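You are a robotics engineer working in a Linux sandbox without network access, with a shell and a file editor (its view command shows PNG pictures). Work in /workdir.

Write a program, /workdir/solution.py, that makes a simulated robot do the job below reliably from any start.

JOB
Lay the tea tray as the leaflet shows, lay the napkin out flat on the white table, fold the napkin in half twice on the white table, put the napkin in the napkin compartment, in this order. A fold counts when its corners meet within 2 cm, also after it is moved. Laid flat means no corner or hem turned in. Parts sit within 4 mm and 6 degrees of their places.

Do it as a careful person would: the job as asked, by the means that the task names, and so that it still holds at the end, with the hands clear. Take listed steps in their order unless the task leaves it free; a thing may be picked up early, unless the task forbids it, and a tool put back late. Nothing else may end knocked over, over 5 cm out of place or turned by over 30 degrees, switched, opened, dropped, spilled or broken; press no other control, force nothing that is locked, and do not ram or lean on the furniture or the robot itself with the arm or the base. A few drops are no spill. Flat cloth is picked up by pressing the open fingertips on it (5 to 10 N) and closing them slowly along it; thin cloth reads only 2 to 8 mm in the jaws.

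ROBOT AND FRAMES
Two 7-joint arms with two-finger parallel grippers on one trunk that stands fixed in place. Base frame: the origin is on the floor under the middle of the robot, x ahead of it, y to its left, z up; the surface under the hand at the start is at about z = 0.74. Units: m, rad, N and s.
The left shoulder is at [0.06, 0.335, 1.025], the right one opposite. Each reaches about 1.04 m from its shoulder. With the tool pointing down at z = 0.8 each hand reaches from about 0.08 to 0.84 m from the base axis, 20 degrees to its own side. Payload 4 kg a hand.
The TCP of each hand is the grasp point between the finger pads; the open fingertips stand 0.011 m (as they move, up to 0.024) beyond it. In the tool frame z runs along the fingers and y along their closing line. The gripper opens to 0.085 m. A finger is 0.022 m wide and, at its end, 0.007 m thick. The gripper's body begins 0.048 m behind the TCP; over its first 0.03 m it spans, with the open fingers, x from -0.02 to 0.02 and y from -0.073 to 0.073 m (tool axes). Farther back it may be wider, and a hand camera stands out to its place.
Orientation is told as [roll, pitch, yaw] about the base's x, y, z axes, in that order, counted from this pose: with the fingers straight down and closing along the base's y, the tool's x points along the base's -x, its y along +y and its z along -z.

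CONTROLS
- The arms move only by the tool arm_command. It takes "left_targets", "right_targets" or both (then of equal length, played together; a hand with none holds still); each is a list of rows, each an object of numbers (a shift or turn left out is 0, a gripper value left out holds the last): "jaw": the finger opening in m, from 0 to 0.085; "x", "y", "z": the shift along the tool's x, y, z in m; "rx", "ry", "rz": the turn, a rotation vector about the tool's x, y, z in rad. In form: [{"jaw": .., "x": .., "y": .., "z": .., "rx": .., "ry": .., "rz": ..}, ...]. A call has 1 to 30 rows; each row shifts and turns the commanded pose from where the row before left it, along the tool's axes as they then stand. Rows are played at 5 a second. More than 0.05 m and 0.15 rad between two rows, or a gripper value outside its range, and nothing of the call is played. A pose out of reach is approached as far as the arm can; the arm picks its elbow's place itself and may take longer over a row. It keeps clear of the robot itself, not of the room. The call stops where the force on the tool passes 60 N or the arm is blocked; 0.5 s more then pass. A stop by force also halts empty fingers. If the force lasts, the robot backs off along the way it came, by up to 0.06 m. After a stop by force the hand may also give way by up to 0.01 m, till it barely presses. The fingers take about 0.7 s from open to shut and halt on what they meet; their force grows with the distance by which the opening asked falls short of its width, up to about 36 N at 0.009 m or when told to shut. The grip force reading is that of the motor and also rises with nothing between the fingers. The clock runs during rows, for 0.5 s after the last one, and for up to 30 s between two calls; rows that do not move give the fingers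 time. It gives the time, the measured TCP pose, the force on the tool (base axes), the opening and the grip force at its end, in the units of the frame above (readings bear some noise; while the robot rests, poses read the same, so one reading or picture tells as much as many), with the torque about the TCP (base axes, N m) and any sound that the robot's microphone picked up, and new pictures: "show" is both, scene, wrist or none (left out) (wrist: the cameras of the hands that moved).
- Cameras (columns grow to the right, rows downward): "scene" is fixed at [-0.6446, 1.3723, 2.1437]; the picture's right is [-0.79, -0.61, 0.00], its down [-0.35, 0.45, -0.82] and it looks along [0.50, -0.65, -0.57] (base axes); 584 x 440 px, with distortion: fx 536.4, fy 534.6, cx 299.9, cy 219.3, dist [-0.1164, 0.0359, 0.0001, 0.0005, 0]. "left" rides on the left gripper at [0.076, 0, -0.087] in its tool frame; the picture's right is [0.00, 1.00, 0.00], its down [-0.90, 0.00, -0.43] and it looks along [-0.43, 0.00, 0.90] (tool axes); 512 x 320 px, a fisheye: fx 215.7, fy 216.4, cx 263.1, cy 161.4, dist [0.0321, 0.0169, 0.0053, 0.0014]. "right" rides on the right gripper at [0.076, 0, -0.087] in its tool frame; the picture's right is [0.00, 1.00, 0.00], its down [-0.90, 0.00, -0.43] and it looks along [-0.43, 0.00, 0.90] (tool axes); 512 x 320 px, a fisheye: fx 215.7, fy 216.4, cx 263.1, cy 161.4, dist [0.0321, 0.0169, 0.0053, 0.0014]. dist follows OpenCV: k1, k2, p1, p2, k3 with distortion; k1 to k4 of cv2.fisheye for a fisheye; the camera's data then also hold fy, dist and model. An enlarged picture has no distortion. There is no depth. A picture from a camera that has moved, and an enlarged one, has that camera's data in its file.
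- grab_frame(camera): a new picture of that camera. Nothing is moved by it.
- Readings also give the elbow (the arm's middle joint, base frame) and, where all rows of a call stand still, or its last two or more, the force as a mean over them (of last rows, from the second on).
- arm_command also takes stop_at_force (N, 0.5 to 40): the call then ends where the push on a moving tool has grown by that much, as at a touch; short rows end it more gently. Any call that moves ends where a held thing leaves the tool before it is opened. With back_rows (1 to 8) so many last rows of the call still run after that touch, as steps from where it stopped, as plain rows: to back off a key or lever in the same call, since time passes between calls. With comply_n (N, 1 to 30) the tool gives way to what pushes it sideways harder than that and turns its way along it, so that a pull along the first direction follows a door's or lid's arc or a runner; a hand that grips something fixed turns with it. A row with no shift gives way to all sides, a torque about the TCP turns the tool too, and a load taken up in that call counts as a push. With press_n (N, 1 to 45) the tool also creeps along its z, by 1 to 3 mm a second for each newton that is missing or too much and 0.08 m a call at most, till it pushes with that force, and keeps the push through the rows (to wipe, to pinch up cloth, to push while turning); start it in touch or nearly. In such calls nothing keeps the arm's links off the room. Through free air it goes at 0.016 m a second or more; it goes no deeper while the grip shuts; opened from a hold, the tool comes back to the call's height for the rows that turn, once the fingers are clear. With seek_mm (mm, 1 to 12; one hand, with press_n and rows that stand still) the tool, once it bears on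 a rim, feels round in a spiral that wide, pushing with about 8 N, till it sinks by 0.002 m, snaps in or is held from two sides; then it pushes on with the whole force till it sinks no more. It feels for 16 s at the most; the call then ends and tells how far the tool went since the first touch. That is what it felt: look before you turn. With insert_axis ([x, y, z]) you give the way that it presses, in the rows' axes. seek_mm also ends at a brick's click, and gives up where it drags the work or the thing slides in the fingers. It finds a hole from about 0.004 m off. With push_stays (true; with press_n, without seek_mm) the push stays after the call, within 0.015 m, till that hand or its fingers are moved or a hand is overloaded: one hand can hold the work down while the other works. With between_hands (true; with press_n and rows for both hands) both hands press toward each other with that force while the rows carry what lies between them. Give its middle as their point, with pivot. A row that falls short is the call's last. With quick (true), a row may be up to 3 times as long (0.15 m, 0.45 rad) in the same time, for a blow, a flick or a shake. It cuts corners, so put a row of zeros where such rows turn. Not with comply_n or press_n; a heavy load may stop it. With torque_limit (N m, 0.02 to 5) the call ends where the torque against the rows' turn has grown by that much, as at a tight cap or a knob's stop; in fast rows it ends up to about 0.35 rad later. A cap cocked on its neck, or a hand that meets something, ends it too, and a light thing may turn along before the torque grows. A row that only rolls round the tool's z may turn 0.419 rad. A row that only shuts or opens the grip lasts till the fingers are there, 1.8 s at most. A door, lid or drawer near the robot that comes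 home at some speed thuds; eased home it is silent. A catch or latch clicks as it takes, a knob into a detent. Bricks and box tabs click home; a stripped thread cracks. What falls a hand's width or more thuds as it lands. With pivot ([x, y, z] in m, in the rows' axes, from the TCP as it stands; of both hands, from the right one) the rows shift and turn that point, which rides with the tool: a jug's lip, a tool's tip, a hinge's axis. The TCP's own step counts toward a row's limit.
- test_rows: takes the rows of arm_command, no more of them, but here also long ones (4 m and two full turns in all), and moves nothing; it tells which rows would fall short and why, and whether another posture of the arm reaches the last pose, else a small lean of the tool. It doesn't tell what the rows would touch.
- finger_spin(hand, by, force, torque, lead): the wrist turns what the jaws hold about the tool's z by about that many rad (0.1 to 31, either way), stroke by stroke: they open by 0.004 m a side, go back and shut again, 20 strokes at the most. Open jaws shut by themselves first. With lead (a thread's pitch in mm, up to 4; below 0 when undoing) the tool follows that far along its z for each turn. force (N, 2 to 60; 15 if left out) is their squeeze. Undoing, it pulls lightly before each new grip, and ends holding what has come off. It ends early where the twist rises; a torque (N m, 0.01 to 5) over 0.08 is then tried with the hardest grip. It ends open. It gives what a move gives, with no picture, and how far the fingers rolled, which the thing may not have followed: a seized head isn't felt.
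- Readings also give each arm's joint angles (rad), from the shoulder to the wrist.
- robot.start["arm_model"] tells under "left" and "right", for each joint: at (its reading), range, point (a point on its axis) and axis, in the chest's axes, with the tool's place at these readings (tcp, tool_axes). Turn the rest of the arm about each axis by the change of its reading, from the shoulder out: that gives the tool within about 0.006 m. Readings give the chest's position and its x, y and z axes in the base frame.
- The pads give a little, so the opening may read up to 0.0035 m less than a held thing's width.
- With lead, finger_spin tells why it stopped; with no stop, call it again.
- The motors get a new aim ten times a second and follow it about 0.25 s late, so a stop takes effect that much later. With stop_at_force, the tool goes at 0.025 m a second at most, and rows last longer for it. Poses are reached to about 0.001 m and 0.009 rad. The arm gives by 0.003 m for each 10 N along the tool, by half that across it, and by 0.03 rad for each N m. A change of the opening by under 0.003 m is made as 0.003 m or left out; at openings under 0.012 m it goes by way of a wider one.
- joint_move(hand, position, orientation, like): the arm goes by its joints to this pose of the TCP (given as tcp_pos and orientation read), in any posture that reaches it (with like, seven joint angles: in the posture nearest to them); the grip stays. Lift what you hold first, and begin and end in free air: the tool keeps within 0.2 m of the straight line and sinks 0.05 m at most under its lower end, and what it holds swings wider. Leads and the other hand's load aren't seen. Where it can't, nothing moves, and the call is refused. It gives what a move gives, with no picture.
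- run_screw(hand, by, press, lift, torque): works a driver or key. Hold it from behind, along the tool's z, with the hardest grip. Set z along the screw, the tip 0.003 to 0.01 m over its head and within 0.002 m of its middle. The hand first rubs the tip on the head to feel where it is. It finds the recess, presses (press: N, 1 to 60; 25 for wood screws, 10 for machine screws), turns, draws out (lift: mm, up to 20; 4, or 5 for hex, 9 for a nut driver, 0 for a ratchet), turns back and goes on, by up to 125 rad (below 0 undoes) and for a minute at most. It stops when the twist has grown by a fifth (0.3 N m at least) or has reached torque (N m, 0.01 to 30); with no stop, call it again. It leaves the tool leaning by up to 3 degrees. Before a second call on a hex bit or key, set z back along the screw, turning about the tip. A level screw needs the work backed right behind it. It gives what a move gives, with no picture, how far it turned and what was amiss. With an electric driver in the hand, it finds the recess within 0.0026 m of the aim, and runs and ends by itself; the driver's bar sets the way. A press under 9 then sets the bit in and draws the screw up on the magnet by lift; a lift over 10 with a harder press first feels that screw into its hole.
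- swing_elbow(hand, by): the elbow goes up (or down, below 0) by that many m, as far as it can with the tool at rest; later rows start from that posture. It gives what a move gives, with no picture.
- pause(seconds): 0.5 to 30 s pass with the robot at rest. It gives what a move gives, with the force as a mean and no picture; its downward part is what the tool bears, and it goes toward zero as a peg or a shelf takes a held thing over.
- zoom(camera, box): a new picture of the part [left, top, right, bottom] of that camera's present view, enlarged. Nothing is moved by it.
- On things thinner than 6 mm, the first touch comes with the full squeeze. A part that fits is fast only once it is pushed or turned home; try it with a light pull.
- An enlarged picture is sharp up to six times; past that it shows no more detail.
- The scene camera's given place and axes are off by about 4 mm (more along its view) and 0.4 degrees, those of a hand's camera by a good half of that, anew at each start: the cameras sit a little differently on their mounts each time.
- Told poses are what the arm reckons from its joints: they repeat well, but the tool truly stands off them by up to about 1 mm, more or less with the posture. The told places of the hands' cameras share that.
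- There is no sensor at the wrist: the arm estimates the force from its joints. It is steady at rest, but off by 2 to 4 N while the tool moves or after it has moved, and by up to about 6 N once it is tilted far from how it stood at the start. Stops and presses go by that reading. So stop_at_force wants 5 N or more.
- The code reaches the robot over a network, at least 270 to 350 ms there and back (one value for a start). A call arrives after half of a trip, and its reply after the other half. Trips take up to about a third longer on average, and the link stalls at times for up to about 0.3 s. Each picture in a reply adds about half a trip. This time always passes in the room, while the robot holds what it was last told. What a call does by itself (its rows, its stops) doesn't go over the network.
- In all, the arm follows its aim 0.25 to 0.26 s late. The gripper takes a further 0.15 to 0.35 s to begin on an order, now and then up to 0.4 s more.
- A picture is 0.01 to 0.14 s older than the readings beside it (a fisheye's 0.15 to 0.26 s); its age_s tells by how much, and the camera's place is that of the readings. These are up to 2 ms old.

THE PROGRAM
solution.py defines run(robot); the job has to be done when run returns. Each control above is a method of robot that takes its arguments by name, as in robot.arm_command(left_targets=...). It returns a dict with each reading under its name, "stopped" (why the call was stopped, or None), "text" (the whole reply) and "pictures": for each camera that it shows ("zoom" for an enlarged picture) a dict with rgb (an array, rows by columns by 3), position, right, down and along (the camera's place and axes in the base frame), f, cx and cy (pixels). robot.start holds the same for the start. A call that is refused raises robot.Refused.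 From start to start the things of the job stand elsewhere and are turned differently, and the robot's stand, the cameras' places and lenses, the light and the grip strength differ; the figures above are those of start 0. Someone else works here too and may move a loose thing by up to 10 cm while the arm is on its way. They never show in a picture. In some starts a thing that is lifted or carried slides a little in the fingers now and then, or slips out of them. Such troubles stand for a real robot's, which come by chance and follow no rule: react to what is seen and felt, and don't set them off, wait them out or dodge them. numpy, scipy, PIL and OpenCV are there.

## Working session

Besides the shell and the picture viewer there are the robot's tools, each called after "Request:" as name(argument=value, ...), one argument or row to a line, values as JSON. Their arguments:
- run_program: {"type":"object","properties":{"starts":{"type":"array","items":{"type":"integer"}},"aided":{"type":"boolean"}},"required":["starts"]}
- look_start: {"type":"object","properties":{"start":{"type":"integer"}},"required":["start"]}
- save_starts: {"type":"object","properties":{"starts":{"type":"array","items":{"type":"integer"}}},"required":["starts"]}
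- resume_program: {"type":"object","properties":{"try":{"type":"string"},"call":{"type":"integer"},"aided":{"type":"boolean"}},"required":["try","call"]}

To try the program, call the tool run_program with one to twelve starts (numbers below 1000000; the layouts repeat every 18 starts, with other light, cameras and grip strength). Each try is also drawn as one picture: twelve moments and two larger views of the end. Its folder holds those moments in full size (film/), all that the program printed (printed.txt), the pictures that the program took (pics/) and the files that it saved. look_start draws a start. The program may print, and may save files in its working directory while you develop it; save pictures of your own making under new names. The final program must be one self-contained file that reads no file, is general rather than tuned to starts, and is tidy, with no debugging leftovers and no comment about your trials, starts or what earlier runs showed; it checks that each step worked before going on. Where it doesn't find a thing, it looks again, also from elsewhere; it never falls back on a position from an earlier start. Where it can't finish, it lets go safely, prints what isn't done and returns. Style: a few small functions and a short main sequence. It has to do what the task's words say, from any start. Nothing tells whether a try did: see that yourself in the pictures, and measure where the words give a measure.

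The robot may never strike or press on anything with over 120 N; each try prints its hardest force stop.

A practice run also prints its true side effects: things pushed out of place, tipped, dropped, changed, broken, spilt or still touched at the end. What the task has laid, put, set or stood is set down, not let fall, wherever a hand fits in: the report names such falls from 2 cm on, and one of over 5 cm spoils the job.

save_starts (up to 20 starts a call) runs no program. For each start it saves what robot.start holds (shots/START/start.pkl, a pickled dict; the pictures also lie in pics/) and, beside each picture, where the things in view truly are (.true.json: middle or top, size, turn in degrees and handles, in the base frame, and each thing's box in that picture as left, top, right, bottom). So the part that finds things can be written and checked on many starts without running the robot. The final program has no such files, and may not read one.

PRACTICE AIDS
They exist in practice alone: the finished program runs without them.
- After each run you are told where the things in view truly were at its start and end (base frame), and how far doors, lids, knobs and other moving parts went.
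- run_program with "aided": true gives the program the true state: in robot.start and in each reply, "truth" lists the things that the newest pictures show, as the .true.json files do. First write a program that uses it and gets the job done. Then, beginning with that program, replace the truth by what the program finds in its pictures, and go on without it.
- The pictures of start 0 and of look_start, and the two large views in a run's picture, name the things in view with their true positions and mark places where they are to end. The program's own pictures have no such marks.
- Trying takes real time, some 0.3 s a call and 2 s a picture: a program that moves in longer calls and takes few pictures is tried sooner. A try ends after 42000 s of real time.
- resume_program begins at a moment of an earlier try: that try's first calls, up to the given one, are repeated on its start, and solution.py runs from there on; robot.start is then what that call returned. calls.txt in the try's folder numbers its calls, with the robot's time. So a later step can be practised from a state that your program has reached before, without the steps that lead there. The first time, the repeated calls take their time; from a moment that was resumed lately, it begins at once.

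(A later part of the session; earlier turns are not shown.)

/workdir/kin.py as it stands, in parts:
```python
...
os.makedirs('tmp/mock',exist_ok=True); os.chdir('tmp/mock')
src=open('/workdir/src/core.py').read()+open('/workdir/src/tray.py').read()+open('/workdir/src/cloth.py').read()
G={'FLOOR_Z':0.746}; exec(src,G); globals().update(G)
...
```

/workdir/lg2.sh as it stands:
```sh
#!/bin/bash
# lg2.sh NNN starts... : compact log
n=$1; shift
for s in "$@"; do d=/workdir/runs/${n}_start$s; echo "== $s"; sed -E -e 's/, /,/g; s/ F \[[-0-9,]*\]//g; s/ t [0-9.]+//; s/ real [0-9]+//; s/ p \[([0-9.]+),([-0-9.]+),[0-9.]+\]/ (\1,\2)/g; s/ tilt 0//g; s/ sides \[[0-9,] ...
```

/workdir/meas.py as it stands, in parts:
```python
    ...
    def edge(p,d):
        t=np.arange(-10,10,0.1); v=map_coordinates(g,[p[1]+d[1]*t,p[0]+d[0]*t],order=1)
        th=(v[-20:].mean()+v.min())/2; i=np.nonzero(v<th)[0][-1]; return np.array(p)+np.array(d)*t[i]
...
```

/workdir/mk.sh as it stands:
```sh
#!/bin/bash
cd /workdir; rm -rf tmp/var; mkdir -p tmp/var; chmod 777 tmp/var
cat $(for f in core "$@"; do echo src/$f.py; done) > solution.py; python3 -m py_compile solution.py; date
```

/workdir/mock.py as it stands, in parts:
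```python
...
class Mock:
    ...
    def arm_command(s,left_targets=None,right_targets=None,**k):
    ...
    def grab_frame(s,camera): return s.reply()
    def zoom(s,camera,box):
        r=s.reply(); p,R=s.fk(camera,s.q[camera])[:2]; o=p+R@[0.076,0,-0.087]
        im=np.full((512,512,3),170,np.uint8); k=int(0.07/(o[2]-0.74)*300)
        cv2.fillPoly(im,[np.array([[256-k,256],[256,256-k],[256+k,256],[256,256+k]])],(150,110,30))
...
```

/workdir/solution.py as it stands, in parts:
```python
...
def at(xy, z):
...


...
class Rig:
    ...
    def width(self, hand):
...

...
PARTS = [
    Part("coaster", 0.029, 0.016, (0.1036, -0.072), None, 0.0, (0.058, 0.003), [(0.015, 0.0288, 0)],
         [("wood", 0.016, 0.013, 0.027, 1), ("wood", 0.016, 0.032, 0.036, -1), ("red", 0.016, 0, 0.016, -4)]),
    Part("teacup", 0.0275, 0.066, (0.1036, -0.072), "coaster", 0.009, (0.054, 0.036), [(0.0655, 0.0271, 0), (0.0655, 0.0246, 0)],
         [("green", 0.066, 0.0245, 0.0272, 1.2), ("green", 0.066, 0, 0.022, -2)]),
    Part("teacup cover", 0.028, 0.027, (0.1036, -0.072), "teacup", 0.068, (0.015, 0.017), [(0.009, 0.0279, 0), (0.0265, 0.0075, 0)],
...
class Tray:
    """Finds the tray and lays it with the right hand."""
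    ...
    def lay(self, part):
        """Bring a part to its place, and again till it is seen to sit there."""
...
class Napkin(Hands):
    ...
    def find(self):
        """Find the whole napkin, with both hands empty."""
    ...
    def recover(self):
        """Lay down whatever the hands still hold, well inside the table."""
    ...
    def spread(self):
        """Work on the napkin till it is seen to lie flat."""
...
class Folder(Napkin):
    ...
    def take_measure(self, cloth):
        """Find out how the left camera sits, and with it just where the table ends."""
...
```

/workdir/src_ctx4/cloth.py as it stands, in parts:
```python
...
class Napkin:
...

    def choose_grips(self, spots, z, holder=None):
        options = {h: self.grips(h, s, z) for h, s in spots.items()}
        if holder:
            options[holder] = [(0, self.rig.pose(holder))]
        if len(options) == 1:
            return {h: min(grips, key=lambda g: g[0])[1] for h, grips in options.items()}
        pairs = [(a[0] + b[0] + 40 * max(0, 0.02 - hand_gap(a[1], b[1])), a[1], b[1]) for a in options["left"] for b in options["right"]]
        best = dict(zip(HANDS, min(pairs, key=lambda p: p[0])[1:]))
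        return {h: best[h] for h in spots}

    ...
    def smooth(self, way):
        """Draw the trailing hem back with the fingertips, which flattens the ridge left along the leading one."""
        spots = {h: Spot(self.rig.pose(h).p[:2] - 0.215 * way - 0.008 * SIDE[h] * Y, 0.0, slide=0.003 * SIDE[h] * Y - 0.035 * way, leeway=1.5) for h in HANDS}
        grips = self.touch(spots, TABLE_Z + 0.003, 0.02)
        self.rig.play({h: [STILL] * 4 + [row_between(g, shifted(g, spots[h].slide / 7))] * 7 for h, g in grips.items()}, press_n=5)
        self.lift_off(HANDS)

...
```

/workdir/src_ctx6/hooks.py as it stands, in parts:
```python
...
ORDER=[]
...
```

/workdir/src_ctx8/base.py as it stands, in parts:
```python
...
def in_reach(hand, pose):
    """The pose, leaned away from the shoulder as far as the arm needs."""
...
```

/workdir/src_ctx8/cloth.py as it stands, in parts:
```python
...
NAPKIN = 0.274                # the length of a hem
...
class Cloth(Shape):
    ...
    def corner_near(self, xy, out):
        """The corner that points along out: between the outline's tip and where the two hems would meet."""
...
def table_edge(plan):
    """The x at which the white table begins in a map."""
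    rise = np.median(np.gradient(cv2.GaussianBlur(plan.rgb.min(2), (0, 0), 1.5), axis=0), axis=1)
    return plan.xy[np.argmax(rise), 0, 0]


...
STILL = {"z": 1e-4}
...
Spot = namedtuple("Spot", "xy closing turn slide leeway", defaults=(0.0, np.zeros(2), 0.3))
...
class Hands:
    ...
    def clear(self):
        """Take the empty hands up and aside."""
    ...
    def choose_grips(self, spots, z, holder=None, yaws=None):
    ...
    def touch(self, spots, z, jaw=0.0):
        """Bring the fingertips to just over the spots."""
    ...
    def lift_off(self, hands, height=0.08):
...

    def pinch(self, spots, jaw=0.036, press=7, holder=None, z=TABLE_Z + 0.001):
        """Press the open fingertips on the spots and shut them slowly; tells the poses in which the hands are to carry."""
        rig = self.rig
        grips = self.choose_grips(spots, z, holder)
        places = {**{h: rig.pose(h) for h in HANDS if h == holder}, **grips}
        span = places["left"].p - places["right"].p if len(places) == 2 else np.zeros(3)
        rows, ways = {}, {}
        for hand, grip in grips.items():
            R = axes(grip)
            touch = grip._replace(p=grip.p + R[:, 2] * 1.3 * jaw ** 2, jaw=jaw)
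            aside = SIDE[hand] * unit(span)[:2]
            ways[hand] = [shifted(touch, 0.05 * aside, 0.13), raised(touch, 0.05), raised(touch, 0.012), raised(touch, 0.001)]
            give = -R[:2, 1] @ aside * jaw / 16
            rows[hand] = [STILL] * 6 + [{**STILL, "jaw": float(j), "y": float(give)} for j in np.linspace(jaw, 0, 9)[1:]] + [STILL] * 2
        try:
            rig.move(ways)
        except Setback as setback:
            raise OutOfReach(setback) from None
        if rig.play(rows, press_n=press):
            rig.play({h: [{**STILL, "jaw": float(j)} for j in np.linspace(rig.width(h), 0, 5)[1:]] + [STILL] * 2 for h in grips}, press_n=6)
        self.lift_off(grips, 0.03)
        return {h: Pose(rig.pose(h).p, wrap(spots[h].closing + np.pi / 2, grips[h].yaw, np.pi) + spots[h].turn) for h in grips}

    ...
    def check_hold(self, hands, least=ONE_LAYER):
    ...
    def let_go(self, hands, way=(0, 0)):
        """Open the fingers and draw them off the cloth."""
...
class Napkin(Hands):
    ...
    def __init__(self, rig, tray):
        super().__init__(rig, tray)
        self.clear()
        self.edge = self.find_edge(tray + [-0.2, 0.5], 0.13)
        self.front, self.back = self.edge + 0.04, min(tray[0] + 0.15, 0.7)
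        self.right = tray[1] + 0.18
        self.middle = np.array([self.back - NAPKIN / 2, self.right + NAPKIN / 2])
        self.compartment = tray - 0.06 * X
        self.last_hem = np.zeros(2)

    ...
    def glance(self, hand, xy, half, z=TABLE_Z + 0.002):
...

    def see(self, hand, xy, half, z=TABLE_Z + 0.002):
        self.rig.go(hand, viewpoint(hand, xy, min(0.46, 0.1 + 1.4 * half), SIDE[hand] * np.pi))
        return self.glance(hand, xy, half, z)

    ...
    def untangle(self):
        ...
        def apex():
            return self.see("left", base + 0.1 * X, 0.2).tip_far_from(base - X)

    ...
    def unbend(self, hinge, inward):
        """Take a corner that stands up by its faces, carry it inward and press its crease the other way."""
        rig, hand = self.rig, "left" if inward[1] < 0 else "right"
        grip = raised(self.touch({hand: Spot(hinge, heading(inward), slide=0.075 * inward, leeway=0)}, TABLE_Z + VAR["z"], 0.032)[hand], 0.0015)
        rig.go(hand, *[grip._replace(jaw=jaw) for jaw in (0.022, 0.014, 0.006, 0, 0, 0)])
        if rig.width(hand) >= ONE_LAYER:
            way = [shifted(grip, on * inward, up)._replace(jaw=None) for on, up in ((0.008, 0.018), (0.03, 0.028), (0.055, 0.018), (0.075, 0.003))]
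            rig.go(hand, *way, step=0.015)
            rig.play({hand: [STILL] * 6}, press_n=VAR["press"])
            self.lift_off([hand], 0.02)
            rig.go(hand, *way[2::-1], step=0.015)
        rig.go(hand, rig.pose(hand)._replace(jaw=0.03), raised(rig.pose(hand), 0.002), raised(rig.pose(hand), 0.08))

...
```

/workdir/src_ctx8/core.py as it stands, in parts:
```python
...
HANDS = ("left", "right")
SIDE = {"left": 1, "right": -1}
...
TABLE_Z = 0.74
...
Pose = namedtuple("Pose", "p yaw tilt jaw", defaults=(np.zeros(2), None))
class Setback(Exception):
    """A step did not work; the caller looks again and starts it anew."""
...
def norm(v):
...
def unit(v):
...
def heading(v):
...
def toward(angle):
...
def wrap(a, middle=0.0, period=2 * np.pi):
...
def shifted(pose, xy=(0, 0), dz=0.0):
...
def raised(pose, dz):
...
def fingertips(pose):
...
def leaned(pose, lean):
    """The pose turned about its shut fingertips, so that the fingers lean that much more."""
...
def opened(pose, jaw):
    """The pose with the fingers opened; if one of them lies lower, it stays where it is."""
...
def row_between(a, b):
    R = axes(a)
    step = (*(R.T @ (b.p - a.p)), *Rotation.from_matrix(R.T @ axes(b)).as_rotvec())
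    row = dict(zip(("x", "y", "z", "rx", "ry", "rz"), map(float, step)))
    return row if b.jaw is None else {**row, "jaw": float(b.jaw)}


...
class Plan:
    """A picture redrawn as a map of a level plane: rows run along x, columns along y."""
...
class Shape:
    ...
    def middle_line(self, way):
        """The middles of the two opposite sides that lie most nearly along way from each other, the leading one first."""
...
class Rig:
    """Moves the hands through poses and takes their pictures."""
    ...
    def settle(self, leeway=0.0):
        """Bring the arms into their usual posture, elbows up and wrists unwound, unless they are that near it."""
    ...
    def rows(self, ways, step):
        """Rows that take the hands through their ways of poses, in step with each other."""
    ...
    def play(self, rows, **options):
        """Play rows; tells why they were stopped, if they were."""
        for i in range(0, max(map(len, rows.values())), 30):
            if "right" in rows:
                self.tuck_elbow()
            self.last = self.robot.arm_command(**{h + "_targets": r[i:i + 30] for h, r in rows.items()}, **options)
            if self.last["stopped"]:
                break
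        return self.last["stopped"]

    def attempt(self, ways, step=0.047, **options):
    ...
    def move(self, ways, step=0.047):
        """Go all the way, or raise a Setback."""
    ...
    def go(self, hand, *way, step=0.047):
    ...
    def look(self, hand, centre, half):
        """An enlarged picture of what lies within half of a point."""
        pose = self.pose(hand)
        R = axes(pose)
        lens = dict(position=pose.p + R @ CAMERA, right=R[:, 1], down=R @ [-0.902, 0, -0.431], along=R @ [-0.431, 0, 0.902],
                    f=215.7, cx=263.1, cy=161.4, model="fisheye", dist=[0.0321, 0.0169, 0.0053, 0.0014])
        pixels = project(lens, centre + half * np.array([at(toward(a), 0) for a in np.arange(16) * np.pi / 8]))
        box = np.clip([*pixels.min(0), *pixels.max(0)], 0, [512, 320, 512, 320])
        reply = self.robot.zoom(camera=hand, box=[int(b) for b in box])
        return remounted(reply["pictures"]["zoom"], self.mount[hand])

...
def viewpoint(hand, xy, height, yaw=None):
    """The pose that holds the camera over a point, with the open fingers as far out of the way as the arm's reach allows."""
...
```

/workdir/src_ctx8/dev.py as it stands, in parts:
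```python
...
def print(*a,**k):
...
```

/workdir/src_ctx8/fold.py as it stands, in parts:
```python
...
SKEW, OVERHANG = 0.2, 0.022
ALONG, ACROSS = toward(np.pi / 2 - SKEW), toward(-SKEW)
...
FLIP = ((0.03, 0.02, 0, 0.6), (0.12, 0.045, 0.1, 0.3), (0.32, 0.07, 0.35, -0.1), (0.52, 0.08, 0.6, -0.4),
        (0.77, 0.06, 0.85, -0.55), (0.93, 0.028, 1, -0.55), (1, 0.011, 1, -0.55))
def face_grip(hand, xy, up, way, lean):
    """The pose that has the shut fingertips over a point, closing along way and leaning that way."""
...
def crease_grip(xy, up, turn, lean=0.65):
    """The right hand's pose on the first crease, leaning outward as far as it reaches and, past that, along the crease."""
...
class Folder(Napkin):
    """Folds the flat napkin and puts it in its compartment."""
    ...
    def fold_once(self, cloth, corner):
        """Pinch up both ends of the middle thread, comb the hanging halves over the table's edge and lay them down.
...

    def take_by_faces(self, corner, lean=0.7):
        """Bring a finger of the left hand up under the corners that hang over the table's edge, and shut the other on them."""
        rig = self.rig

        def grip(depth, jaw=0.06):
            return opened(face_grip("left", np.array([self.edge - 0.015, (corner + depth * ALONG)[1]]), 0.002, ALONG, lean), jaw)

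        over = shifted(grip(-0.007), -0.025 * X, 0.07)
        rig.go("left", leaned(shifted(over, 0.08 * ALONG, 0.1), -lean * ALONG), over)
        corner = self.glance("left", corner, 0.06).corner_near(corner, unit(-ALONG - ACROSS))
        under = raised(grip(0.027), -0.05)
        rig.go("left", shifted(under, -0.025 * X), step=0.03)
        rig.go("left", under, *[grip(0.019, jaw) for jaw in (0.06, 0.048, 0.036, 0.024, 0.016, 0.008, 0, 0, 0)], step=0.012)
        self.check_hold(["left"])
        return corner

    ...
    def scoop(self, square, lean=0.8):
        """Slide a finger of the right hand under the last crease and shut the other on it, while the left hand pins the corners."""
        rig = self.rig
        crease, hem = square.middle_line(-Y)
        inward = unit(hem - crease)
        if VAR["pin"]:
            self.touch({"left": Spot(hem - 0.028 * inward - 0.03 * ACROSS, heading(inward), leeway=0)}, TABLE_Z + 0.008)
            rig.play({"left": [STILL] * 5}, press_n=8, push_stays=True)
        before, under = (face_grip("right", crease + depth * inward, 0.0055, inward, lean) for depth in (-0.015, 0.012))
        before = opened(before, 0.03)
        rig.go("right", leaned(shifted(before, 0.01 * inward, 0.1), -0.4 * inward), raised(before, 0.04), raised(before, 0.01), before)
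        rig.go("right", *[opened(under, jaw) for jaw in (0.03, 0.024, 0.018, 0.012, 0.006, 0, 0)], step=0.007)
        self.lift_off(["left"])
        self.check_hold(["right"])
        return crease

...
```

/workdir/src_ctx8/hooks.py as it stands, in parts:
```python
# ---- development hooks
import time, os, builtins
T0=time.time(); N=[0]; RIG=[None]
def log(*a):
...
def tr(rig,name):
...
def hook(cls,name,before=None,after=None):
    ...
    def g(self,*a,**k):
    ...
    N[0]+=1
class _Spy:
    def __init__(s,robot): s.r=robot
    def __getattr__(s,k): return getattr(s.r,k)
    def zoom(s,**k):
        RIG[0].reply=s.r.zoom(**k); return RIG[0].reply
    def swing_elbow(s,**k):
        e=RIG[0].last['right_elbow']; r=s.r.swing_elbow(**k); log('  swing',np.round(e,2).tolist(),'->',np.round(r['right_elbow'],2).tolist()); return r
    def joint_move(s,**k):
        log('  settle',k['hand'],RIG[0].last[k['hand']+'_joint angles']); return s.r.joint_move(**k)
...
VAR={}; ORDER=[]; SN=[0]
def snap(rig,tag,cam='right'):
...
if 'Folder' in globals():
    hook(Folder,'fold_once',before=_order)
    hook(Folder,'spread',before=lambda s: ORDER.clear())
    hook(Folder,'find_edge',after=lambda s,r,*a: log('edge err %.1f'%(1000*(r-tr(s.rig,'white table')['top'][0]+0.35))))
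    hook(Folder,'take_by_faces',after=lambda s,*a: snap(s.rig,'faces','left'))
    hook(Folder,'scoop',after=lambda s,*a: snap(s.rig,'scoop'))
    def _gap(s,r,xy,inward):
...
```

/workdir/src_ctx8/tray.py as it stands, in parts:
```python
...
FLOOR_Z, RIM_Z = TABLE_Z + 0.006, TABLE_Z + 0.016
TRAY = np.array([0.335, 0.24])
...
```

```bash
cd /workdir && rm -rf src_ctx9 && cp -r src src_ctx9 && python3 - <<'E'
import re
def sub(f,a,b,n=1):
    s=open(f).read(); assert s.count(a)>=1,(f,a); open(f,'w').write(s.replace(a,b) if n==0 else s.replace(a,b,n))
c='src/core.py'
sub(c,'''"jaw": float(b.jaw)}''','''"jaw": float(np.clip(b.jaw, 0, 0.085))}''')
sub(c,'''            self.last = self.robot.arm_command(**{h + "_targets": r[i:i + 30] for h, r in rows.items()}, **options)
''','''            try:
                self.last = self.robot.arm_command(**{h + "_targets": r[i:i + 30] for h, r in rows.items()}, **options)
            except self.robot.Refused as refusal:
                return str(refusal)
''')
sub(c,'''        reply = self.robot.zoom(camera=hand, box=[int(b) for b in box])
''','''        if min(box[2:] - box[:2]) < 20:
            raise Setback(f"the {hand} camera looks the wrong way")
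        reply = self.robot.zoom(camera=hand, box=[int(b) for b in box])
''')
c='src/cloth.py'
sub(c,'''    """The x at which the white table begins in a map."""
    rise = np.median(np.gradient(cv2.GaussianBlur(plan.rgb.min(2), (0, 0), 1.5), axis=0), axis=1)
    return plan.xy[np.argmax(rise), 0, 0]
''','''    """The x at which the white table begins in a map: the farthest line along which it gets brighter."""
    rise = np.percentile(np.gradient(cv2.GaussianBlur(plan.rgb.min(2), (0, 0), 1.5), axis=0), 35, axis=1)
    last = np.flatnonzero(rise >= 0.2 * rise.max())[-1]
    return plan.xy[np.argmax(rise * (abs(np.arange(len(rise)) - last) < 8)), 0, 0]
''')
sub(c,'''    def see(self, hand, xy, half, z=TABLE_Z + 0.002):
        self.rig.go(hand, viewpoint(hand, xy, min(0.46, 0.1 + 1.4 * half), SIDE[hand] * np.pi))
''','''    def see(self, hand, xy, half, z=TABLE_Z + 0.002, aside=0.0):
        self.rig.go(hand, viewpoint(hand, xy + aside * Y, min(0.46, 0.1 + 1.4 * half), SIDE[hand] * np.pi))
''')
sub(c,'''self.see("left", base + 0.1 * X, 0.2).tip_far_from''','''self.see("left", base + 0.1 * X, 0.2, aside=self.right + 0.24 - base[1]).tip_far_from''')
sub(c,'TABLE_Z + VAR["z"]','TABLE_Z + 0.003')
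sub(c,'press_n=VAR["press"]','press_n=8')
sub(c,'''holder=None, z=TABLE_Z + 0.001):
        """Press the open fingertips on the spots and shut them slowly; tells the poses in which the hands are to carry."""
        rig = self.rig
        grips = self.choose_grips(spots, z, holder)
''','''holder=None):
        """Press the open fingertips on the spots and shut them slowly; tells the poses in which the hands are to carry."""
        rig = self.rig
        on_tray = any(all(abs(spot.xy - self.tray) < TRAY / 2) for spot in spots.values())
        grips = self.choose_grips(spots, (FLOOR_Z if on_tray else TABLE_Z) + 0.001, holder)
''')
sub(c,'''        self.compartment = tray - 0.06 * X
''','')
s=open('src/fold.py').read()
i=s.index('    def take_by_faces')
s=s[:i]+'''    def take_by_faces(self, corner, way, lean=0.7):
        """Bring a finger of the left hand up under the corners that hang over the table's edge, and shut the other on them."""
        rig = self.rig

        def grip(depth, jaw=0.06):
            return opened(face_grip("left", np.array([self.edge - 0.015, (corner + depth * way)[1]]), 0.002, way, lean), jaw)

        over = shifted(grip(-0.007), -0.025 * X, 0.07)
        rig.go("left", leaned(shifted(over, 0.08 * way, 0.1), -lean * way), over)
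        corner = self.glance("left", corner, 0.06).corner_near(corner, unit(-ALONG - ACROSS if way[1] > 0 else Y - X))
        under = raised(grip(0.027), -0.05)
        rig.go("left", shifted(under, -0.025 * X), step=0.03)
        rig.go("left", under, *[grip(0.019, jaw) for jaw in (0.06, 0.048, 0.036, 0.024, 0.016, 0.008, 0, 0, 0)], step=0.012)
        self.check_hold(["left"])
        return corner

    def fold_twice(self, strip, corner):
        """Carry the right end of the doubled napkin over onto its left end."""
        rig = self.rig
        target = strip.outline[np.argmax(strip.outline @ (ALONG - ACROSS))]
        corner = self.take_by_faces(corner, ALONG)
        starts = {h: fingertips(rig.pose(h))[:2] for h in HANDS}

        def carry(steps):
            ends = {h: target + ((starts[h] - corner) @ ACROSS + aside) * ACROSS - depth * ALONG
                    for h, aside, depth in (("left", 0.003, 0.019), ("right", 0.009, 0.012))}
            xy = {h: [starts[h] + s * (ends[h] - starts[h]) for s, *_ in steps] for h in HANDS}
            rig.move({"left": [face_grip("left", c, up, ALONG, lean) for c, (_, up, _, lean) in zip(xy["left"], steps)],
                      "right": [crease_grip(c - 0.008 * np.sin(np.pi * s) * ACROSS, up + 0.004, turn) for c, (s, up, turn, _) in zip(xy["right"], steps)]}, step=0.018)
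            self.check_hold(HANDS)

        for steps in (FLIP[:4], FLIP[4:5]):
            carry(steps)
            target = self.glance("left", target, 0.06).corner_near(target, unit(ALONG - ACROSS))
        carry(FLIP[5:6])
        carry(FLIP[6:])
        self.let_go(["right"])
        self.let_go(["left"])
        self.clear()
        return self.see("left", target + NAPKIN / 4 * (ACROSS - ALONG), 0.13, TABLE_Z + 0.005)

    def fold(self, cloth):
        corner = np.array([self.edge - OVERHANG, max(0.02, self.right - 0.01, 0.31 - 0.8 * self.edge)])
        return self.fold_twice(self.fold_once(cloth, corner), corner)

    def slide_to_edge(self, square):
        """Press the folded napkin with the open fingers and slide it till its near hems hang over the table's edge."""
        left, right = square.middle_line(Y)
        along = unit(left - right)
        across = np.array([along[1], -along[0]])
        corner = square.corner_near(square.outline[np.argmax(square.outline @ (along - across))], unit(along - across))
        start = corner - 0.058 * along + 0.042 * across
        end = np.array([self.edge - OVERHANG + 0.042, max(start[1], 0.6 - 0.9 * self.edge)])
        turn = wrap(np.pi / 2 - heading(along))
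        self.touch({"left": Spot(start, heading(along), turn, end - start, 0)}, TABLE_Z + 0.009, 0.075)
        pose = self.rig.pose("left")
        slide = self.rig.rows({"left": [shifted(pose, end - start)._replace(yaw=pose.yaw + turn)]}, 0.006)
        self.rig.play({"left": [STILL] * 6 + slide["left"] + [STILL]}, press_n=7)
        self.lift_off(["left"])
        return self.see("left", end + 0.026 * X - 0.01 * Y, 0.13, TABLE_Z + 0.005)

    def scoop(self, square, lean=0.8):
        """Slide a finger of the right hand under the last crease and shut the other on it."""
        crease, hem = square.middle_line(-Y)
        inward = unit(hem - crease)
        before, under = (face_grip("right", crease + depth * inward, 0.0055, inward, lean) for depth in (-0.022, 0.012))
        before = opened(before, 0.03)
        self.rig.go("right", leaned(shifted(before, 0.03 * inward, 0.1), -0.4 * inward), raised(before, 0.04), raised(before, 0.01), before)
        self.rig.go("right", *[opened(under, jaw) for jaw in (0.03, 0.024, 0.018, 0.012, 0.006, 0, 0)], step=0.007)
        self.check_hold(["right"])

    def stow(self, square, compartment):
        """The right hand leads the napkin over the tray's rim by its last crease, while the left one keeps its four corners together."""
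        rig, ways = self.rig, {"left": toward(SKEW - np.pi / 2), "right": Y}
        square = self.slide_to_edge(square)
        self.take_by_faces(square.outline[np.argmax(square.outline @ (Y - X))], ways["left"])
        self.scoop(square)
        starts = {h: fingertips(rig.pose(h))[:2] for h in HANDS}
        shift = compartment - square.centre
        for offset, up, lean in ((-0.005 * Y, 0.02, 0.7), (shift + 0.24 * Y, 0.03, 0.5), (shift + 0.02 * Y, 0.028, 0.4), (shift, 0.012, 0.4)):
            rig.move({h: [face_grip(h, starts[h] + offset, up, ways[h], 0.7 if h == "left" else lean)] for h in HANDS}, step=0.018)
            self.check_hold(HANDS)
        self.let_go(["right"], -Y)
        self.let_go(["left"])
        self.clear()
        return self.see("right", compartment, 0.13, FLOOR_Z + 0.005)
'''
open('src/fold.py','w').write(s)
E
cat src/k1.py; cat mk1.py; cat mock.py | head -60
cat > tmp/te.py <<'E'
import sys,json,glob,re
sys.path.insert(0,'/workdir')
exec(open('/workdir/src/core.py').read()+open('/workdir/src/tray.py').read()+open('/workdir/src/cloth.py').read())
T={0:(.455,-.13),1:(.605,-.18),2:(.555,-.18),3:(.605,-.13),4:(.555,-.18),5:(.455,-.13),6:(.555,-.13),7:(.505,-.08),8:(.555,-.23),9:(.605,-.13),10:(.505,-.13),11:(.505,-.23),12:(.505,-.23),13:(.555,-.18),14:(.455,-.18),15:(.555,-.13),16:(.605,-.13),17:(.505,-.13)}
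def load(f):
    p={k:(np.array(v) if isinstance(v,list) else v) for k,v in json.load(open(f[:-4]+'.json')).items()}; p['rgb']=cv2.imread(f)[...,::-1].copy(); return p
if __name__=='__main__':
  for d in sorted(glob.glob('/workdir/runs/064_*')):
    s=int(d.split('start')[1]); tray=np.array(T[s]); p=load(sorted(glob.glob(d+'/pics/*zoom.png'))[0])
    print(s,'%.0f'%(1000*(table_edge(Plan(p,tray+[-.2,.5],.13,TABLE_Z))-tray[0]+.21)),end=' | ')
E
python3 tmp/te.py
```

```text
def run(robot):
    global TABLE_Z
    rig=Rig(robot)
    tray=np.array(tr(rig,'white table')['top'][:2])-[0.14,0.2]; log(tray)
    rig.settle()
    TABLE_Z+=0.04
    globals()['snap']=lambda *a:None; globals()['rep']=lambda *a:None
    nap=Napkin(rig,tray)
    nap.check_hold=lambda *a:None; nap.corner_near=lambda h,xy,out:xy
    class Fake:
        def middle_row(s,*a): return [nap.middle+0.121*Y,nap.middle-0.121*Y]
    def pinch(spots,**k):
        grips=nap.choose_grips(spots,TABLE_Z+0.03); rig.move({h:[raised(g,0.1),g._replace(jaw=0)] for h,g in grips.items()})
        return {h: Pose(rig.pose(h).p, wrap(spots[h].closing + np.pi / 2, grips[h].yaw, np.pi) + spots[h].turn) for h in grips}
    nap.pinch=pinch
    def see(hand,xy,half,z=0):
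        rig.go(hand, viewpoint(hand, xy, min(0.46, 0.1 + 1.4 * half), SIDE[hand] * np.pi)); f=Fake(); f.outline=np.array([nap.corner_place()+0.274*ALONG]); return f
    nap.see=see
    for ky in (0.17,0.23):
        VAR['ky']=ky; log('KY',ky)
        try:
            nap.clear()
            nap.fold_twice(nap.fold_once(Fake()))
            log('OK')
        except Setback as e:
            log('SETBACK',e)
            rig.attempt({h:[raised(rig.pose(h),0.1)] for h in HANDS})
import sys,os,numpy as np,mock
os.makedirs('tmp/mock',exist_ok=True)
src=''.join(open(f'src/{f}.py').read() for f in ('core','tray','cloth','fold','hooks','k1'))
os.chdir('tmp/mock')
for st in map(int,sys.argv[1:]):
    g={}; exec(src,g); g['log']=lambda *a: print('  ',*a) if isinstance(a[0],str) and a[0] in ('KY','OK','SETBACK') else None
    m=mock.Mock(st); gaps=[]
    old=g['Rig'].rows
    def rows(s,ways,step,old=old,g=g):
        if len(ways)==2:
            now={h:s.pose(h) for h in ways}
            for goals in zip(*ways.values()):
                for t in (0.5,1):
                    p={h:g['blend'](now[h],q,t) for h,q in zip(ways,goals)}; gaps.append(round(1000*g['hand_gap'](p['left'],p['right'])))
                now=dict(zip(ways,goals))
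        else:
            h=list(ways)[0]; o=[k for k in ('left','right') if k!=h][0]
            gaps.append(min(round(1000*g['hand_gap'](q,s.pose(o))) for q in ways[h]))
        return old(s,ways,step)
    g['Rig'].rows=rows
    print('== start',st); g['run'](m); print('   min gap',sorted(gaps)[:6])
"""Kinematic stand-in: checks row limits, reach and joint ranges; replays one picture."""
import pickle,json,numpy as np,sys,glob,cv2
from scipy.spatial.transform import Rotation as Ro
DOWN=np.diag([-1.,1,-1])
class Mock:
    class Refused(Exception): pass
    def __init__(s,start):
        d=pickle.load(open(f'/workdir/shots/{start}/start.pkl','rb')); s.start=d; s.m=d['arm_model']
        T={}
        for c in ('scene','left','right'):
            for t in json.load(open(f'/workdir/shots/{start}/pics/000_{c}.true.json'))['things']: T[t['name']]=t
        d['truth']=list(T.values()); s.q={h:np.array(s.m[h]['at']) for h in ('left','right')}; s.jaw={'left':.085,'right':.085}; s.t=0
    def fk(s,h,q):
        m=s.m[h]; R=np.eye(3); p=np.zeros(3); P=[];A=[]
        for i in range(7):
            a=np.array(m['axis'][i]); a=a/np.linalg.norm(a); o=np.array(m['point'][i])
            P.append(R@o+p); A.append(R@a)
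            Q=Ro.from_rotvec(a*(q[i]-m['at'][i])).as_matrix(); p=p+R@(o-Q@o); R=R@Q
        z=np.array([0,0,1.025])
        return R@m['tcp']+p+z, Ro.from_matrix(R@np.array(m['tool_axes']).T).as_matrix(), np.array(P)+z, np.array(A)
    def ik(s,h,p,R,q):
        lo,hi=np.array(s.m[h]['range']).T
        for _ in range(40):
            c,S,P,A=s.fk(h,q); e=np.r_[p-c,0.3*Ro.from_matrix(R@S.T).as_rotvec()]
            if np.linalg.norm(e)<2e-4: break
            J=np.vstack([np.cross(A,c-P).T,0.3*A.T]); dq=J.T@np.linalg.solve(J@J.T+1e-4*np.eye(6),e)
            free=~(((q+dq)>hi)|((q+dq)<lo))
            if not free.all(): J=J*free; dq=J.T@np.linalg.solve(J@J.T+1e-4*np.eye(6),e)
            q=np.clip(q+dq*min(1,0.3/abs(dq).max()),lo,hi)
        return q,np.linalg.norm(e)
    def reply(s,text=''):
        r={'stopped':None,'text':text,'time':round(s.t,1),'truth':s.start['truth'],'pictures':{}}
        for h in s.q:
            p,R,P,A=s.fk(h,s.q[h]); r[h+'_tcp_pos']=p.round(4).tolist(); r[h+'_orientation']=Ro.from_matrix(R@DOWN).as_euler('xyz').round(4).tolist()
            r[h+'_gripper_width']=max(s.jaw[h],0.003); r[h+'_joint angles']=s.q[h].round(2).tolist(); r[h+'_contact_force']=[0,0,0]; r[h+'_elbow']=P[3].round(3).tolist()
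        return r
    def arm_command(s,left_targets=None,right_targets=None,**k):
        for h,rows in (('left',left_targets),('right',right_targets)):
            if not rows: continue
            assert len(rows)<=30; p,R=s.fk(h,s.q[h])[:2]
            for i,r in enumerate(rows):
                d=np.array([r.get(a,0) for a in 'xyz']); w=np.array([r.get('r'+a,0) for a in 'xyz']); f=3 if k.get('quick') else 1
                assert np.linalg.norm(d)<=.05*f and np.linalg.norm(w)<=.15*f,(d,w)
                p=p+R@d; R=R@Ro.from_rotvec(w).as_matrix(); s.jaw[h]=r.get('jaw',s.jaw[h])
                s.q[h],e=s.ik(h,p,R,s.q[h])
                lo,hi=np.array(s.m[h]['range']).T
                if e>2e-3 or ((s.q[h]>hi-.01)|(s.q[h]<lo+.01)).any(): print('MOCK limit t=%.0f'%s.t,h,'row',i,p.round(3),round(e,3),s.q[h].round(2))
        if k.get('press_n'): pass
        s.t+=len(left_targets or right_targets)*.2+.9
        return s.reply()
    def joint_move(s,hand,position,orientation,like=None):
        s.q[hand],e=s.ik(hand,np.array(position),Ro.from_euler('xyz',orientation).as_matrix()@DOWN,np.array(like)); s.t+=3
        return s.reply()
    def swing_elbow(s,hand,by): return s.reply()
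    def pause(s,seconds): return s.reply()
    def grab_frame(s,camera): return s.reply()
    def zoom(s,camera,box):
        r=s.reply(); p,R=s.fk(camera,s.q[camera])[:2]; o=p+R@[0.076,0,-0.087]
        im=np.full((512,512,3),170,np.uint8); k=int(0.07/(o[2]-0.74)*300)
        cv2.fillPoly(im,[np.array([[256-k,256],[256,256-k],[256+k,256],[256,256+k]])],(150,110,30))
0 2 | 1 -1 | 10 1 | 11 2 | 14 -0 | 2 5 | 4 -0 | 5 -2 | 6 -0 | 7 2 | 8 1 | 9 1 | 
```

```bash
cd /workdir && python3 - <<'E'
s=open('src/hooks.py').read()
s=s.replace("    hook(Folder,'take_by_faces',after=lambda s,*a: snap(s.rig,'faces','left'))\n","    hook(Folder,'take_by_faces',after=lambda s,*a: snap(s.rig,'faces','left'))\n")
open('src/hooks.py','w').write(s)
E
cat > src/k1.py <<'E'
def run(robot):
    global TABLE_Z
    rig=Rig(robot)
    tray=np.array(tr(rig,'white table')['top'][:2])-[0.14,0.2]; log(tray)
    rig.settle()
    globals()['snap']=lambda *a:None; globals()['rep']=lambda *a:None; globals()['_order']=lambda *a:None
    nap=Folder(rig,tray)
    rig.reply=robot.start
    TABLE_Z+=0.045
    nap.check_hold=lambda *a:None
    class Fake(Cloth):
        def __init__(s,c): s.c=np.array(c); s.outline=s.c; s.centre=s.c.mean(0)
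        def corners(s): return s.c
        def middle_row(s,*a): return [nap.middle+0.121*Y,nap.middle-0.121*Y]
        def corner_near(s,xy,out): return xy
    def pinch(spots,**k):
        grips=nap.choose_grips(spots,TABLE_Z+0.03); rig.move({h:[raised(g,0.1),g._replace(jaw=0)] for h,g in grips.items()})
        return {h: Pose(rig.pose(h).p, wrap(spots[h].closing + np.pi / 2, grips[h].yaw, np.pi) + spots[h].turn) for h in grips}
    nap.pinch=pinch
    K=np.array([nap.edge - OVERHANG, max(0.02, nap.right - 0.01, 0.31 - 0.8 * nap.edge)])
    quad=lambda o,a,b:[o,o+a,o+a+b,o+b]
    K2=K+0.274*ALONG; K3=np.array([nap.edge-OVERHANG,max(K2[1],0.66-0.9*nap.edge)])
    views=[quad(K,0.274*ALONG,0.137*ACROSS),quad(K2,-0.137*ALONG,0.137*ACROSS),quad(K3,-0.137*Y,0.137*X),quad(K3,-0.137*Y,0.137*X)]
    def see(hand,xy,half,z=0):
        rig.go(hand, viewpoint(hand, xy, min(0.46, 0.1 + 1.4 * half), SIDE[hand] * np.pi)); return Fake(views.pop(0))
    nap.see=see; nap.glance=lambda *a: Fake(views[0])
    play=rig.play; rig.play=lambda rows,press_n=None,**k: play(rows,**k)
    move=rig.move
    def mv(ways,step=0.047):
        for h,w in ways.items():
            e=max(norm(in_reach(h,p).tilt-p.tilt) for p in w)
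            if e>0.05: log('  leaned',h,'%.2f'%e,np.round(w[-1].p,2).tolist())
        move(ways,step)
    rig.move=mv
    try:
        nap.stow(nap.fold(Fake(views[0])),tray-0.06*X)
        log('OK')
    except Setback as e:
        log('SETBACK',e)
E
sed -i "s/^    hook(Folder,'fold_once',before=_order)/    hook(Folder,'fold_once',before=lambda *a: _order(*a))/" src/hooks.py; ./mk.sh tray cloth fold hooks k1
```

```text
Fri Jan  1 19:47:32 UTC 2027
```

Request:
run_program(
  starts=[0,7,11,8],
  aided=true,
)

```text
start 0: the program ran to its end; ended at 121 s after 40 calls; force stops 0; side effects: none; picture: runs/065_start0/film.png
truly, at the start (base frame, m): coaster middle [0.31, -0.322, 0.748], turned 69.0 degrees; teacup middle [0.455, -0.35, 0.773], turned 64.0 degrees; teacup cover middle [0.455, -0.486, 0.753], turned 114.0 degrees; sugar pot middle [0.655, -0.3, 0.761], turned -74.0 degrees; sugar pot lid middle [0.302, -0.48, 0.753], turned 175.0 degrees; creamer middle [0.635, -0.384, 0.766], turned 82.0 degrees; napkin middle [0.447, 0.116, 0.761], its own corners [[0.492, 0.134, 0.741], [0.442, 0.212, 0.745], [0.367, 0.141, 0.741], [0.504, 0.073, 0.741]], 21% lying open; white table top [0.595, 0.07, 0.74], turned 90.0 degrees; napkin compartment top [0.395, -0.13, 0.746], turned -90.0 degrees; leaflet middle [0.773, 0.061, 0.873], turned -95.0 degrees; tea tray middle [0.455, -0.13, 0.749], turned -90.0 degrees
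truly, at the end (base frame, m): coaster middle [0.31, -0.322, 0.748], turned 69.0 degrees; teacup middle [0.455, -0.35, 0.773], turned 64.0 degrees; teacup cover middle [0.455, -0.486, 0.753], turned 114.0 degrees; sugar pot middle [0.655, -0.3, 0.761], turned -74.0 degrees; sugar pot lid middle [0.302, -0.48, 0.753], turned 175.0 degrees; creamer middle [0.635, -0.384, 0.766], turned 82.0 degrees; napkin middle [0.447, 0.116, 0.761], its own corners [[0.492, 0.134, 0.741], [0.442, 0.212, 0.745], [0.367, 0.141, 0.741], [0.504, 0.073, 0.741]], 21% lying open; white table top [0.595, 0.07, 0.74], turned 90.0 degrees; napkin compartment top [0.395, -0.13, 0.746], turned -90.0 degrees; tea tray middle [0.455, -0.13, 0.749], turned -90.0 degrees

start 7: the program ran to its end; ended at 116 s after 40 calls; force stops 0; side effects: none; picture: runs/065_start7/film.png
truly, at the start (base frame, m): coaster middle [0.618, -0.35, 0.748], turned -149.0 degrees; teacup middle [0.797, -0.225, 0.773], turned -95.0 degrees; teacup cover middle [0.496, -0.379, 0.753], turned 51.0 degrees; sugar pot middle [0.604, -0.241, 0.761], turned 2.0 degrees; sugar pot lid middle [0.63, -0.475, 0.753], turned 136.0 degrees; creamer middle [0.423, -0.244, 0.766], turned 80.0 degrees; napkin middle [0.423, 0.24, 0.76], its own corners [[0.477, 0.258, 0.741], [0.423, 0.329, 0.744], [0.374, 0.301, 0.741], [0.437, 0.124, 0.778]], 24% lying open; white table top [0.645, 0.12, 0.74], turned 90.0 degrees; napkin compartment top [0.445, -0.08, 0.746], turned -90.0 degrees; tea tray middle [0.505, -0.08, 0.749], turned -90.0 degrees; leaflet middle [0.862, 0.088, 0.873], turned -90.0 degrees
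truly, at the end (base frame, m): coaster middle [0.618, -0.35, 0.748], turned -149.0 degrees; teacup middle [0.797, -0.225, 0.773], turned -95.0 degrees; teacup cover middle [0.496, -0.379, 0.753], turned 51.0 degrees; sugar pot middle [0.604, -0.241, 0.761], turned 2.0 degrees; sugar pot lid middle [0.63, -0.475, 0.753], turned 136.0 degrees; creamer middle [0.423, -0.244, 0.766], turned 80.0 degrees; napkin middle [0.423, 0.24, 0.76], its own corners [[0.477, 0.258, 0.741], [0.423, 0.329, 0.744], [0.374, 0.301, 0.741], [0.437, 0.124, 0.778]], 24% lying open; white table top [0.645, 0.12, 0.74], turned 90.0 degrees; napkin compartment top [0.445, -0.08, 0.746], turned -90.0 degrees; tea tray middle [0.505, -0.08, 0.749], turned -90.0 degrees

start 11: the program ran to its end; ended at 128 s after 40 calls; force stops 0; side effects: none; picture: runs/065_start11/film.png
truly, at the start (base frame, m): coaster middle [0.495, -0.422, 0.748], turned -164.0 degrees; teacup middle [0.682, -0.505, 0.773], turned -80.0 degrees; teacup cover middle [0.427, -0.532, 0.753], turned 66.0 degrees; sugar pot middle [0.569, -0.51, 0.761], turned -166.0 degrees; sugar pot lid middle [0.647, -0.429, 0.753], turned -12.0 degrees; creamer middle [0.535, -0.599, 0.766], turned -174.0 degrees; napkin middle [0.521, 0.013, 0.762], its own corners [[0.576, 0.033, 0.741], [0.522, 0.092, 0.743], [0.476, 0.076, 0.744], [0.513, -0.061, 0.769]], 23% lying open; white table top [0.645, -0.03, 0.74], turned 90.0 degrees; napkin compartment top [0.445, -0.23, 0.746], turned -90.0 degrees; tea tray middle [0.505, -0.23, 0.749], turned -90.0 degrees
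truly, at the end (base frame, m): coaster middle [0.495, -0.422, 0.748], turned -164.0 degrees; teacup middle [0.682, -0.505, 0.773], turned -80.0 degrees; teacup cover middle [0.427, -0.532, 0.753], turned 66.0 degrees; sugar pot middle [0.569, -0.51, 0.761], turned -166.0 degrees; sugar pot lid middle [0.647, -0.429, 0.753], turned -12.0 degrees; creamer middle [0.535, -0.599, 0.766], turned -174.0 degrees; napkin middle [0.521, 0.013, 0.762], its own corners [[0.576, 0.033, 0.741], [0.522, 0.092, 0.743], [0.476, 0.076, 0.744], [0.513, -0.061, 0.769]], 23% lying open; white table top [0.645, -0.03, 0.74], turned 90.0 degrees; napkin compartment top [0.445, -0.23, 0.746], turned -90.0 degrees; tea tray middle [0.505, -0.23, 0.749], turned -90.0 degrees

start 8: the program ran to its end; ended at 126 s after 40 calls; force stops 0; side effects: none; picture: runs/065_start8/film.png
truly, at the start (base frame, m): coaster middle [0.485, -0.452, 0.748], turned 29.0 degrees; teacup middle [0.852, -0.365, 0.773], turned 41.0 degrees; teacup cover middle [0.387, -0.534, 0.753], turned 77.0 degrees; sugar pot middle [0.731, -0.432, 0.761], turned -66.0 degrees; sugar pot lid middle [0.604, -0.47, 0.753], turned -89.0 degrees; creamer middle [0.636, -0.566, 0.766], turned -174.0 degrees; napkin middle [0.542, 0.113, 0.763], its own corners [[0.588, 0.136, 0.741], [0.51, 0.189, 0.741], [0.485, 0.142, 0.748], [0.609, 0.034, 0.741]], 19% lying open; white table top [0.695, -0.03, 0.74], turned 90.0 degrees; napkin compartment top [0.495, -0.23, 0.746], turned -90.0 degrees; leaflet middle [0.857, -0.049, 0.873], turned -93.0 degrees; tea tray middle [0.555, -0.23, 0.749], turned -90.0 degrees
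truly, at the end (base frame, m): coaster middle [0.485, -0.452, 0.748], turned 29.0 degrees; teacup middle [0.852, -0.365, 0.773], turned 41.0 degrees; teacup cover middle [0.387, -0.534, 0.753], turned 77.0 degrees; sugar pot middle [0.731, -0.432, 0.761], turned -66.0 degrees; sugar pot lid middle [0.604, -0.47, 0.753], turned -89.0 degrees; creamer middle [0.636, -0.566, 0.766], turned -174.0 degrees; napkin middle [0.542, 0.113, 0.763], its own corners [[0.588, 0.136, 0.741], [0.51, 0.189, 0.741], [0.485, 0.142, 0.748], [0.609, 0.034, 0.741]], 19% lying open; white table top [0.695, -0.03, 0.74], turned 90.0 degrees; napkin compartment top [0.495, -0.23, 0.746], turned -90.0 degrees; tea tray middle [0.555, -0.23, 0.749], turned -90.0 degrees
```

```bash
cd /workdir && W=220 ./lg2.sh 065 0 7 11 8 | grep -v '^DO'; grep -h settle runs/065_*/log.txt | cut -c1-90 | sort | uniq -c | sort -rn | head -0
```

```text
== 0
[ 0.455 -0.13 ]
edge err 2.0
  leaned left 0.13 [0.33,0.18,0.83]
  swing [0.27,-0.44,1.37] -> [0.26,-0.36,1.4]
OK
== 7
[ 0.505 -0.08 ]
edge err 2.0
  swing [0.31,-0.4,1.36] -> [0.3,-0.34,1.37]
OK
== 11
[ 0.505 -0.23 ]
edge err 2.0
  swing [0.34,-0.4,1.33] -> [0.31,-0.33,1.36]
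OK
== 8
[ 0.555 -0.23 ]
edge err 1.0
  swing [0.35,-0.39,1.32] -> [0.33,-0.32,1.35]
OK
```

```bash
cd /workdir && python3 - <<'E'
s=open('src/hooks.py').read()
s=s.replace("import time, os, builtins","import time, os, builtins, json")
s=s.replace("""    hook(Folder,'take_by_faces',after=lambda s,*a: snap(s.rig,'faces','left'))
    hook(Folder,'scoop',after=lambda s,*a: snap(s.rig,'scoop'))
""","""    STAGE=['']; REF=[None]; CAP=[1e9]; ZN=[0]
    def trace(rig,tag,cam='left'):
        rig.reply=rig.robot.grab_frame(camera=cam); n=tr(rig,'napkin')
        if n and ORDER:
            c=np.array(n['own_corners'])[ORDER]
            if REF[0] is None: REF[0]=at(c[3],TABLE_Z)
            e=np.round(1000*(c-REF[0])).astype(int); d=norm(c[:,None]-c[None]).max()
            log('   tr %-9s'%tag,'jaws %.1f %.1f'%(1000*rig.width('left'),1000*rig.width('right')),'B-A',(e[1]-e[0]).tolist(),'C-D',(e[2]-e[3]).tolist(),'D',e[3].tolist(),*(['A-D',(e[0]-e[3]).tolist(),'S %.0f'%(1000*d)] if d<0.06 else []))
    def stage(name):
        def f(s,*a,**k): STAGE[0]=name; REF[0]=None
        return f
    hook(Folder,'fold_twice',before=stage('fold2'),after=stage(''))
    hook(Folder,'stow',before=stage('stow'),after=stage(''))
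    hook(Folder,'recover',before=stage(''))
    hook(Hands,'check_hold',after=lambda s,r,hands,*a: STAGE[0] and trace(s.rig,STAGE[0]))
    hook(Hands,'let_go',after=lambda s,r,hands,*a: STAGE[0] and trace(s.rig,'let '+hands[0]))
    def _looked(s,pic,hand,centre,half):
        n=tr(s,'napkin')
        with open('looks.jsonl','a') as f: builtins.print(json.dumps(dict(k=ZN[0],view=N[0],stage=STAGE[0],hand=hand,centre=centre.tolist(),half=half,order=list(ORDER),napkin=n,cam={k:np.array(v).tolist() for k,v in pic.items() if k!='rgb'})),file=f)
        ZN[0]+=1
    hook(Rig,'look',after=_looked)
    def _near(s,r,xy,out):
        n=tr(RIG[0],'napkin')
        if n and ORDER:
            c=np.array(n['own_corners'])[ORDER]; c=c[norm(c[:,:2]-r)<0.035]
            log('   corner seen; true at',np.round(1000*(c[:,:2]-r)).astype(int).tolist())
    hook(Cloth,'corner_near',after=_near)
    class TimeUp(Exception): pass
    def _cap(s):
        if time.time()-T0>CAP[0]: raise TimeUp()
    hook(Folder,'find',before=_cap)
    def close_looks(s,square,hand,z):
        c=square.corners(); STAGE[0]='close'
        for w in (Y-X,-Y-X):
            try: s.see(hand,c[np.argmax(c@w)],0.05,z)
            except Setback as e: log('close look',e)
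        STAGE[0]=''
""")
s=s.replace("class _Spy:","""def tray_note(rig,tray):
    rig.reply=rig.robot.grab_frame(camera='scene'); out=[]
    t=tr(rig,'tea tray')
    for p in PARTS:
        n=tr(rig,p.name)
        if n and t: out.append('%.1f'%(1000*norm(np.array(n['middle'][:2])-t['middle'][:2]-p.place)))
    log('TRAY off',*out,'real %.0f'%(time.time()-T0))
class _Spy:""")
open('src/hooks.py','w').write(s)
E
cat > src/m6.py <<'E'
def run(robot):
    rig = Rig(robot); CAP[0]=5600
    rig.settle()
    try:
        rig.go('left', Pose(np.array([0.42,0.5,1.05]), np.pi, jaw=.085))
        tray=Tray(rig)
        for part in PARTS: tray.lay(part)
        tray_note(rig,tray)
        nap=Folder(rig,tray.xy)
    except Setback as e:
        log('TRAY FAILED',e); return
    for cycle in range(4):
        try:
            cloth=nap.spread()
            log('FLAT')
            if cycle==0: nap.take_measure(cloth); cloth=nap.find()
            square=nap.fold(cloth)
            close_looks(nap,square,'left',TABLE_Z+0.003)
            square=nap.stow(square,tray.xy-0.06*X)
            close_looks(nap,square,'right',FLOOR_Z+0.003)
            log('DONE real %.0f'%(time.time()-T0))
            if time.time()-T0>4000: break
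        except Setback as e:
            log('SETBACK',e); nap.recover()
        except TimeUp:
            log('TIME UP'); break
    nap.clear()
    tray_note(rig,tray)
E
python3 - <<'E'
import json
t=json.load(open('/workdir/shots/3/pics/000_scene.true.json'))['things']
print([x for x in t if x['name'] in('tea tray','creamer','napkin')])
E
./mk.sh tray cloth fold hooks m6; python3 -m pyflakes solution.py 2>/dev/null | head
```

```text
[{'name': 'creamer', 'centre': [0.686, -0.474, 0.766], 'size': [0.04, 0.04, 0.052], 'yaw': -137.0, 'tilt': 0, 'foot_top_z': [0.74, 0.792], 'box': [404, 232, 418, 248]}, {'name': 'napkin', 'centre': [0.533, 0.193, 0.757], 'corners': [[0.448, 0.284, 0.744], [0.49, 0.107, 0.741], [0.596, 0.154, 0.755], [0.585, 0.26, 0.752]], 'top_z': 0.794, 'own_corners': [[0.596, 0.203, 0.741], [0.561, 0.266, 0.755], [0.448, 0.284, 0.744], [0.58, 0.165, 0.741]], 'lies_open': 0.22, 'box': [196, 146, 250, 187]}, {'name': 'tea tray', 'centre': [0.605, -0.13, 0.749], 'size': [0.24, 0.335, 0.018], 'yaw': -90.0, 'tilt': 0, 'foot_top_z': [0.74, 0.758], 'box': [259, 147, 370, 258]}]
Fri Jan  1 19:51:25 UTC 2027
```

```bash
cd /workdir && sed -i "s/np.array(n\['middle'\]\[:2\])-t\['middle'\]\[:2\]/np.array(n['centre'][:2])-t['centre'][:2]/" src/hooks.py && ./mk.sh tray cloth fold hooks m6 && grep -n "centre'\]" solution.py | head -3 && python3 - <<'E'
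import ast,builtins
src=open('/workdir/solution.py').read(); t=ast.parse(src)
names={n.id for n in ast.walk(t) if isinstance(n,ast.Name) and isinstance(n.ctx,ast.Load)}
defs={n.id for n in ast.walk(t) if isinstance(n,ast.Name) and not isinstance(n.ctx,ast.Load)}|{n.name for n in ast.walk(t) if isinstance(n,(ast.FunctionDef,ast.ClassDef,ast.ExceptHandler))}|{a.arg for n in ast.walk(t) if isinstance(n,ast.arguments) for a in n.args+n.kwonlyargs+[x for x in (n.vararg,n.kwarg) if x]}|{(a.asname or a.name) for n in ast.walk(t) if isinstance(n,(ast.Import,ast.ImportFrom)) for a in n.names}
print(names-defs-set(dir(builtins)))
E
```

```text
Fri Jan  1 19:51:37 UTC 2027
1305:        if n and t: out.append('%.1f'%(1000*norm(np.array(n['centre'][:2])-t['centre'][:2]-p.place)))
set()
```

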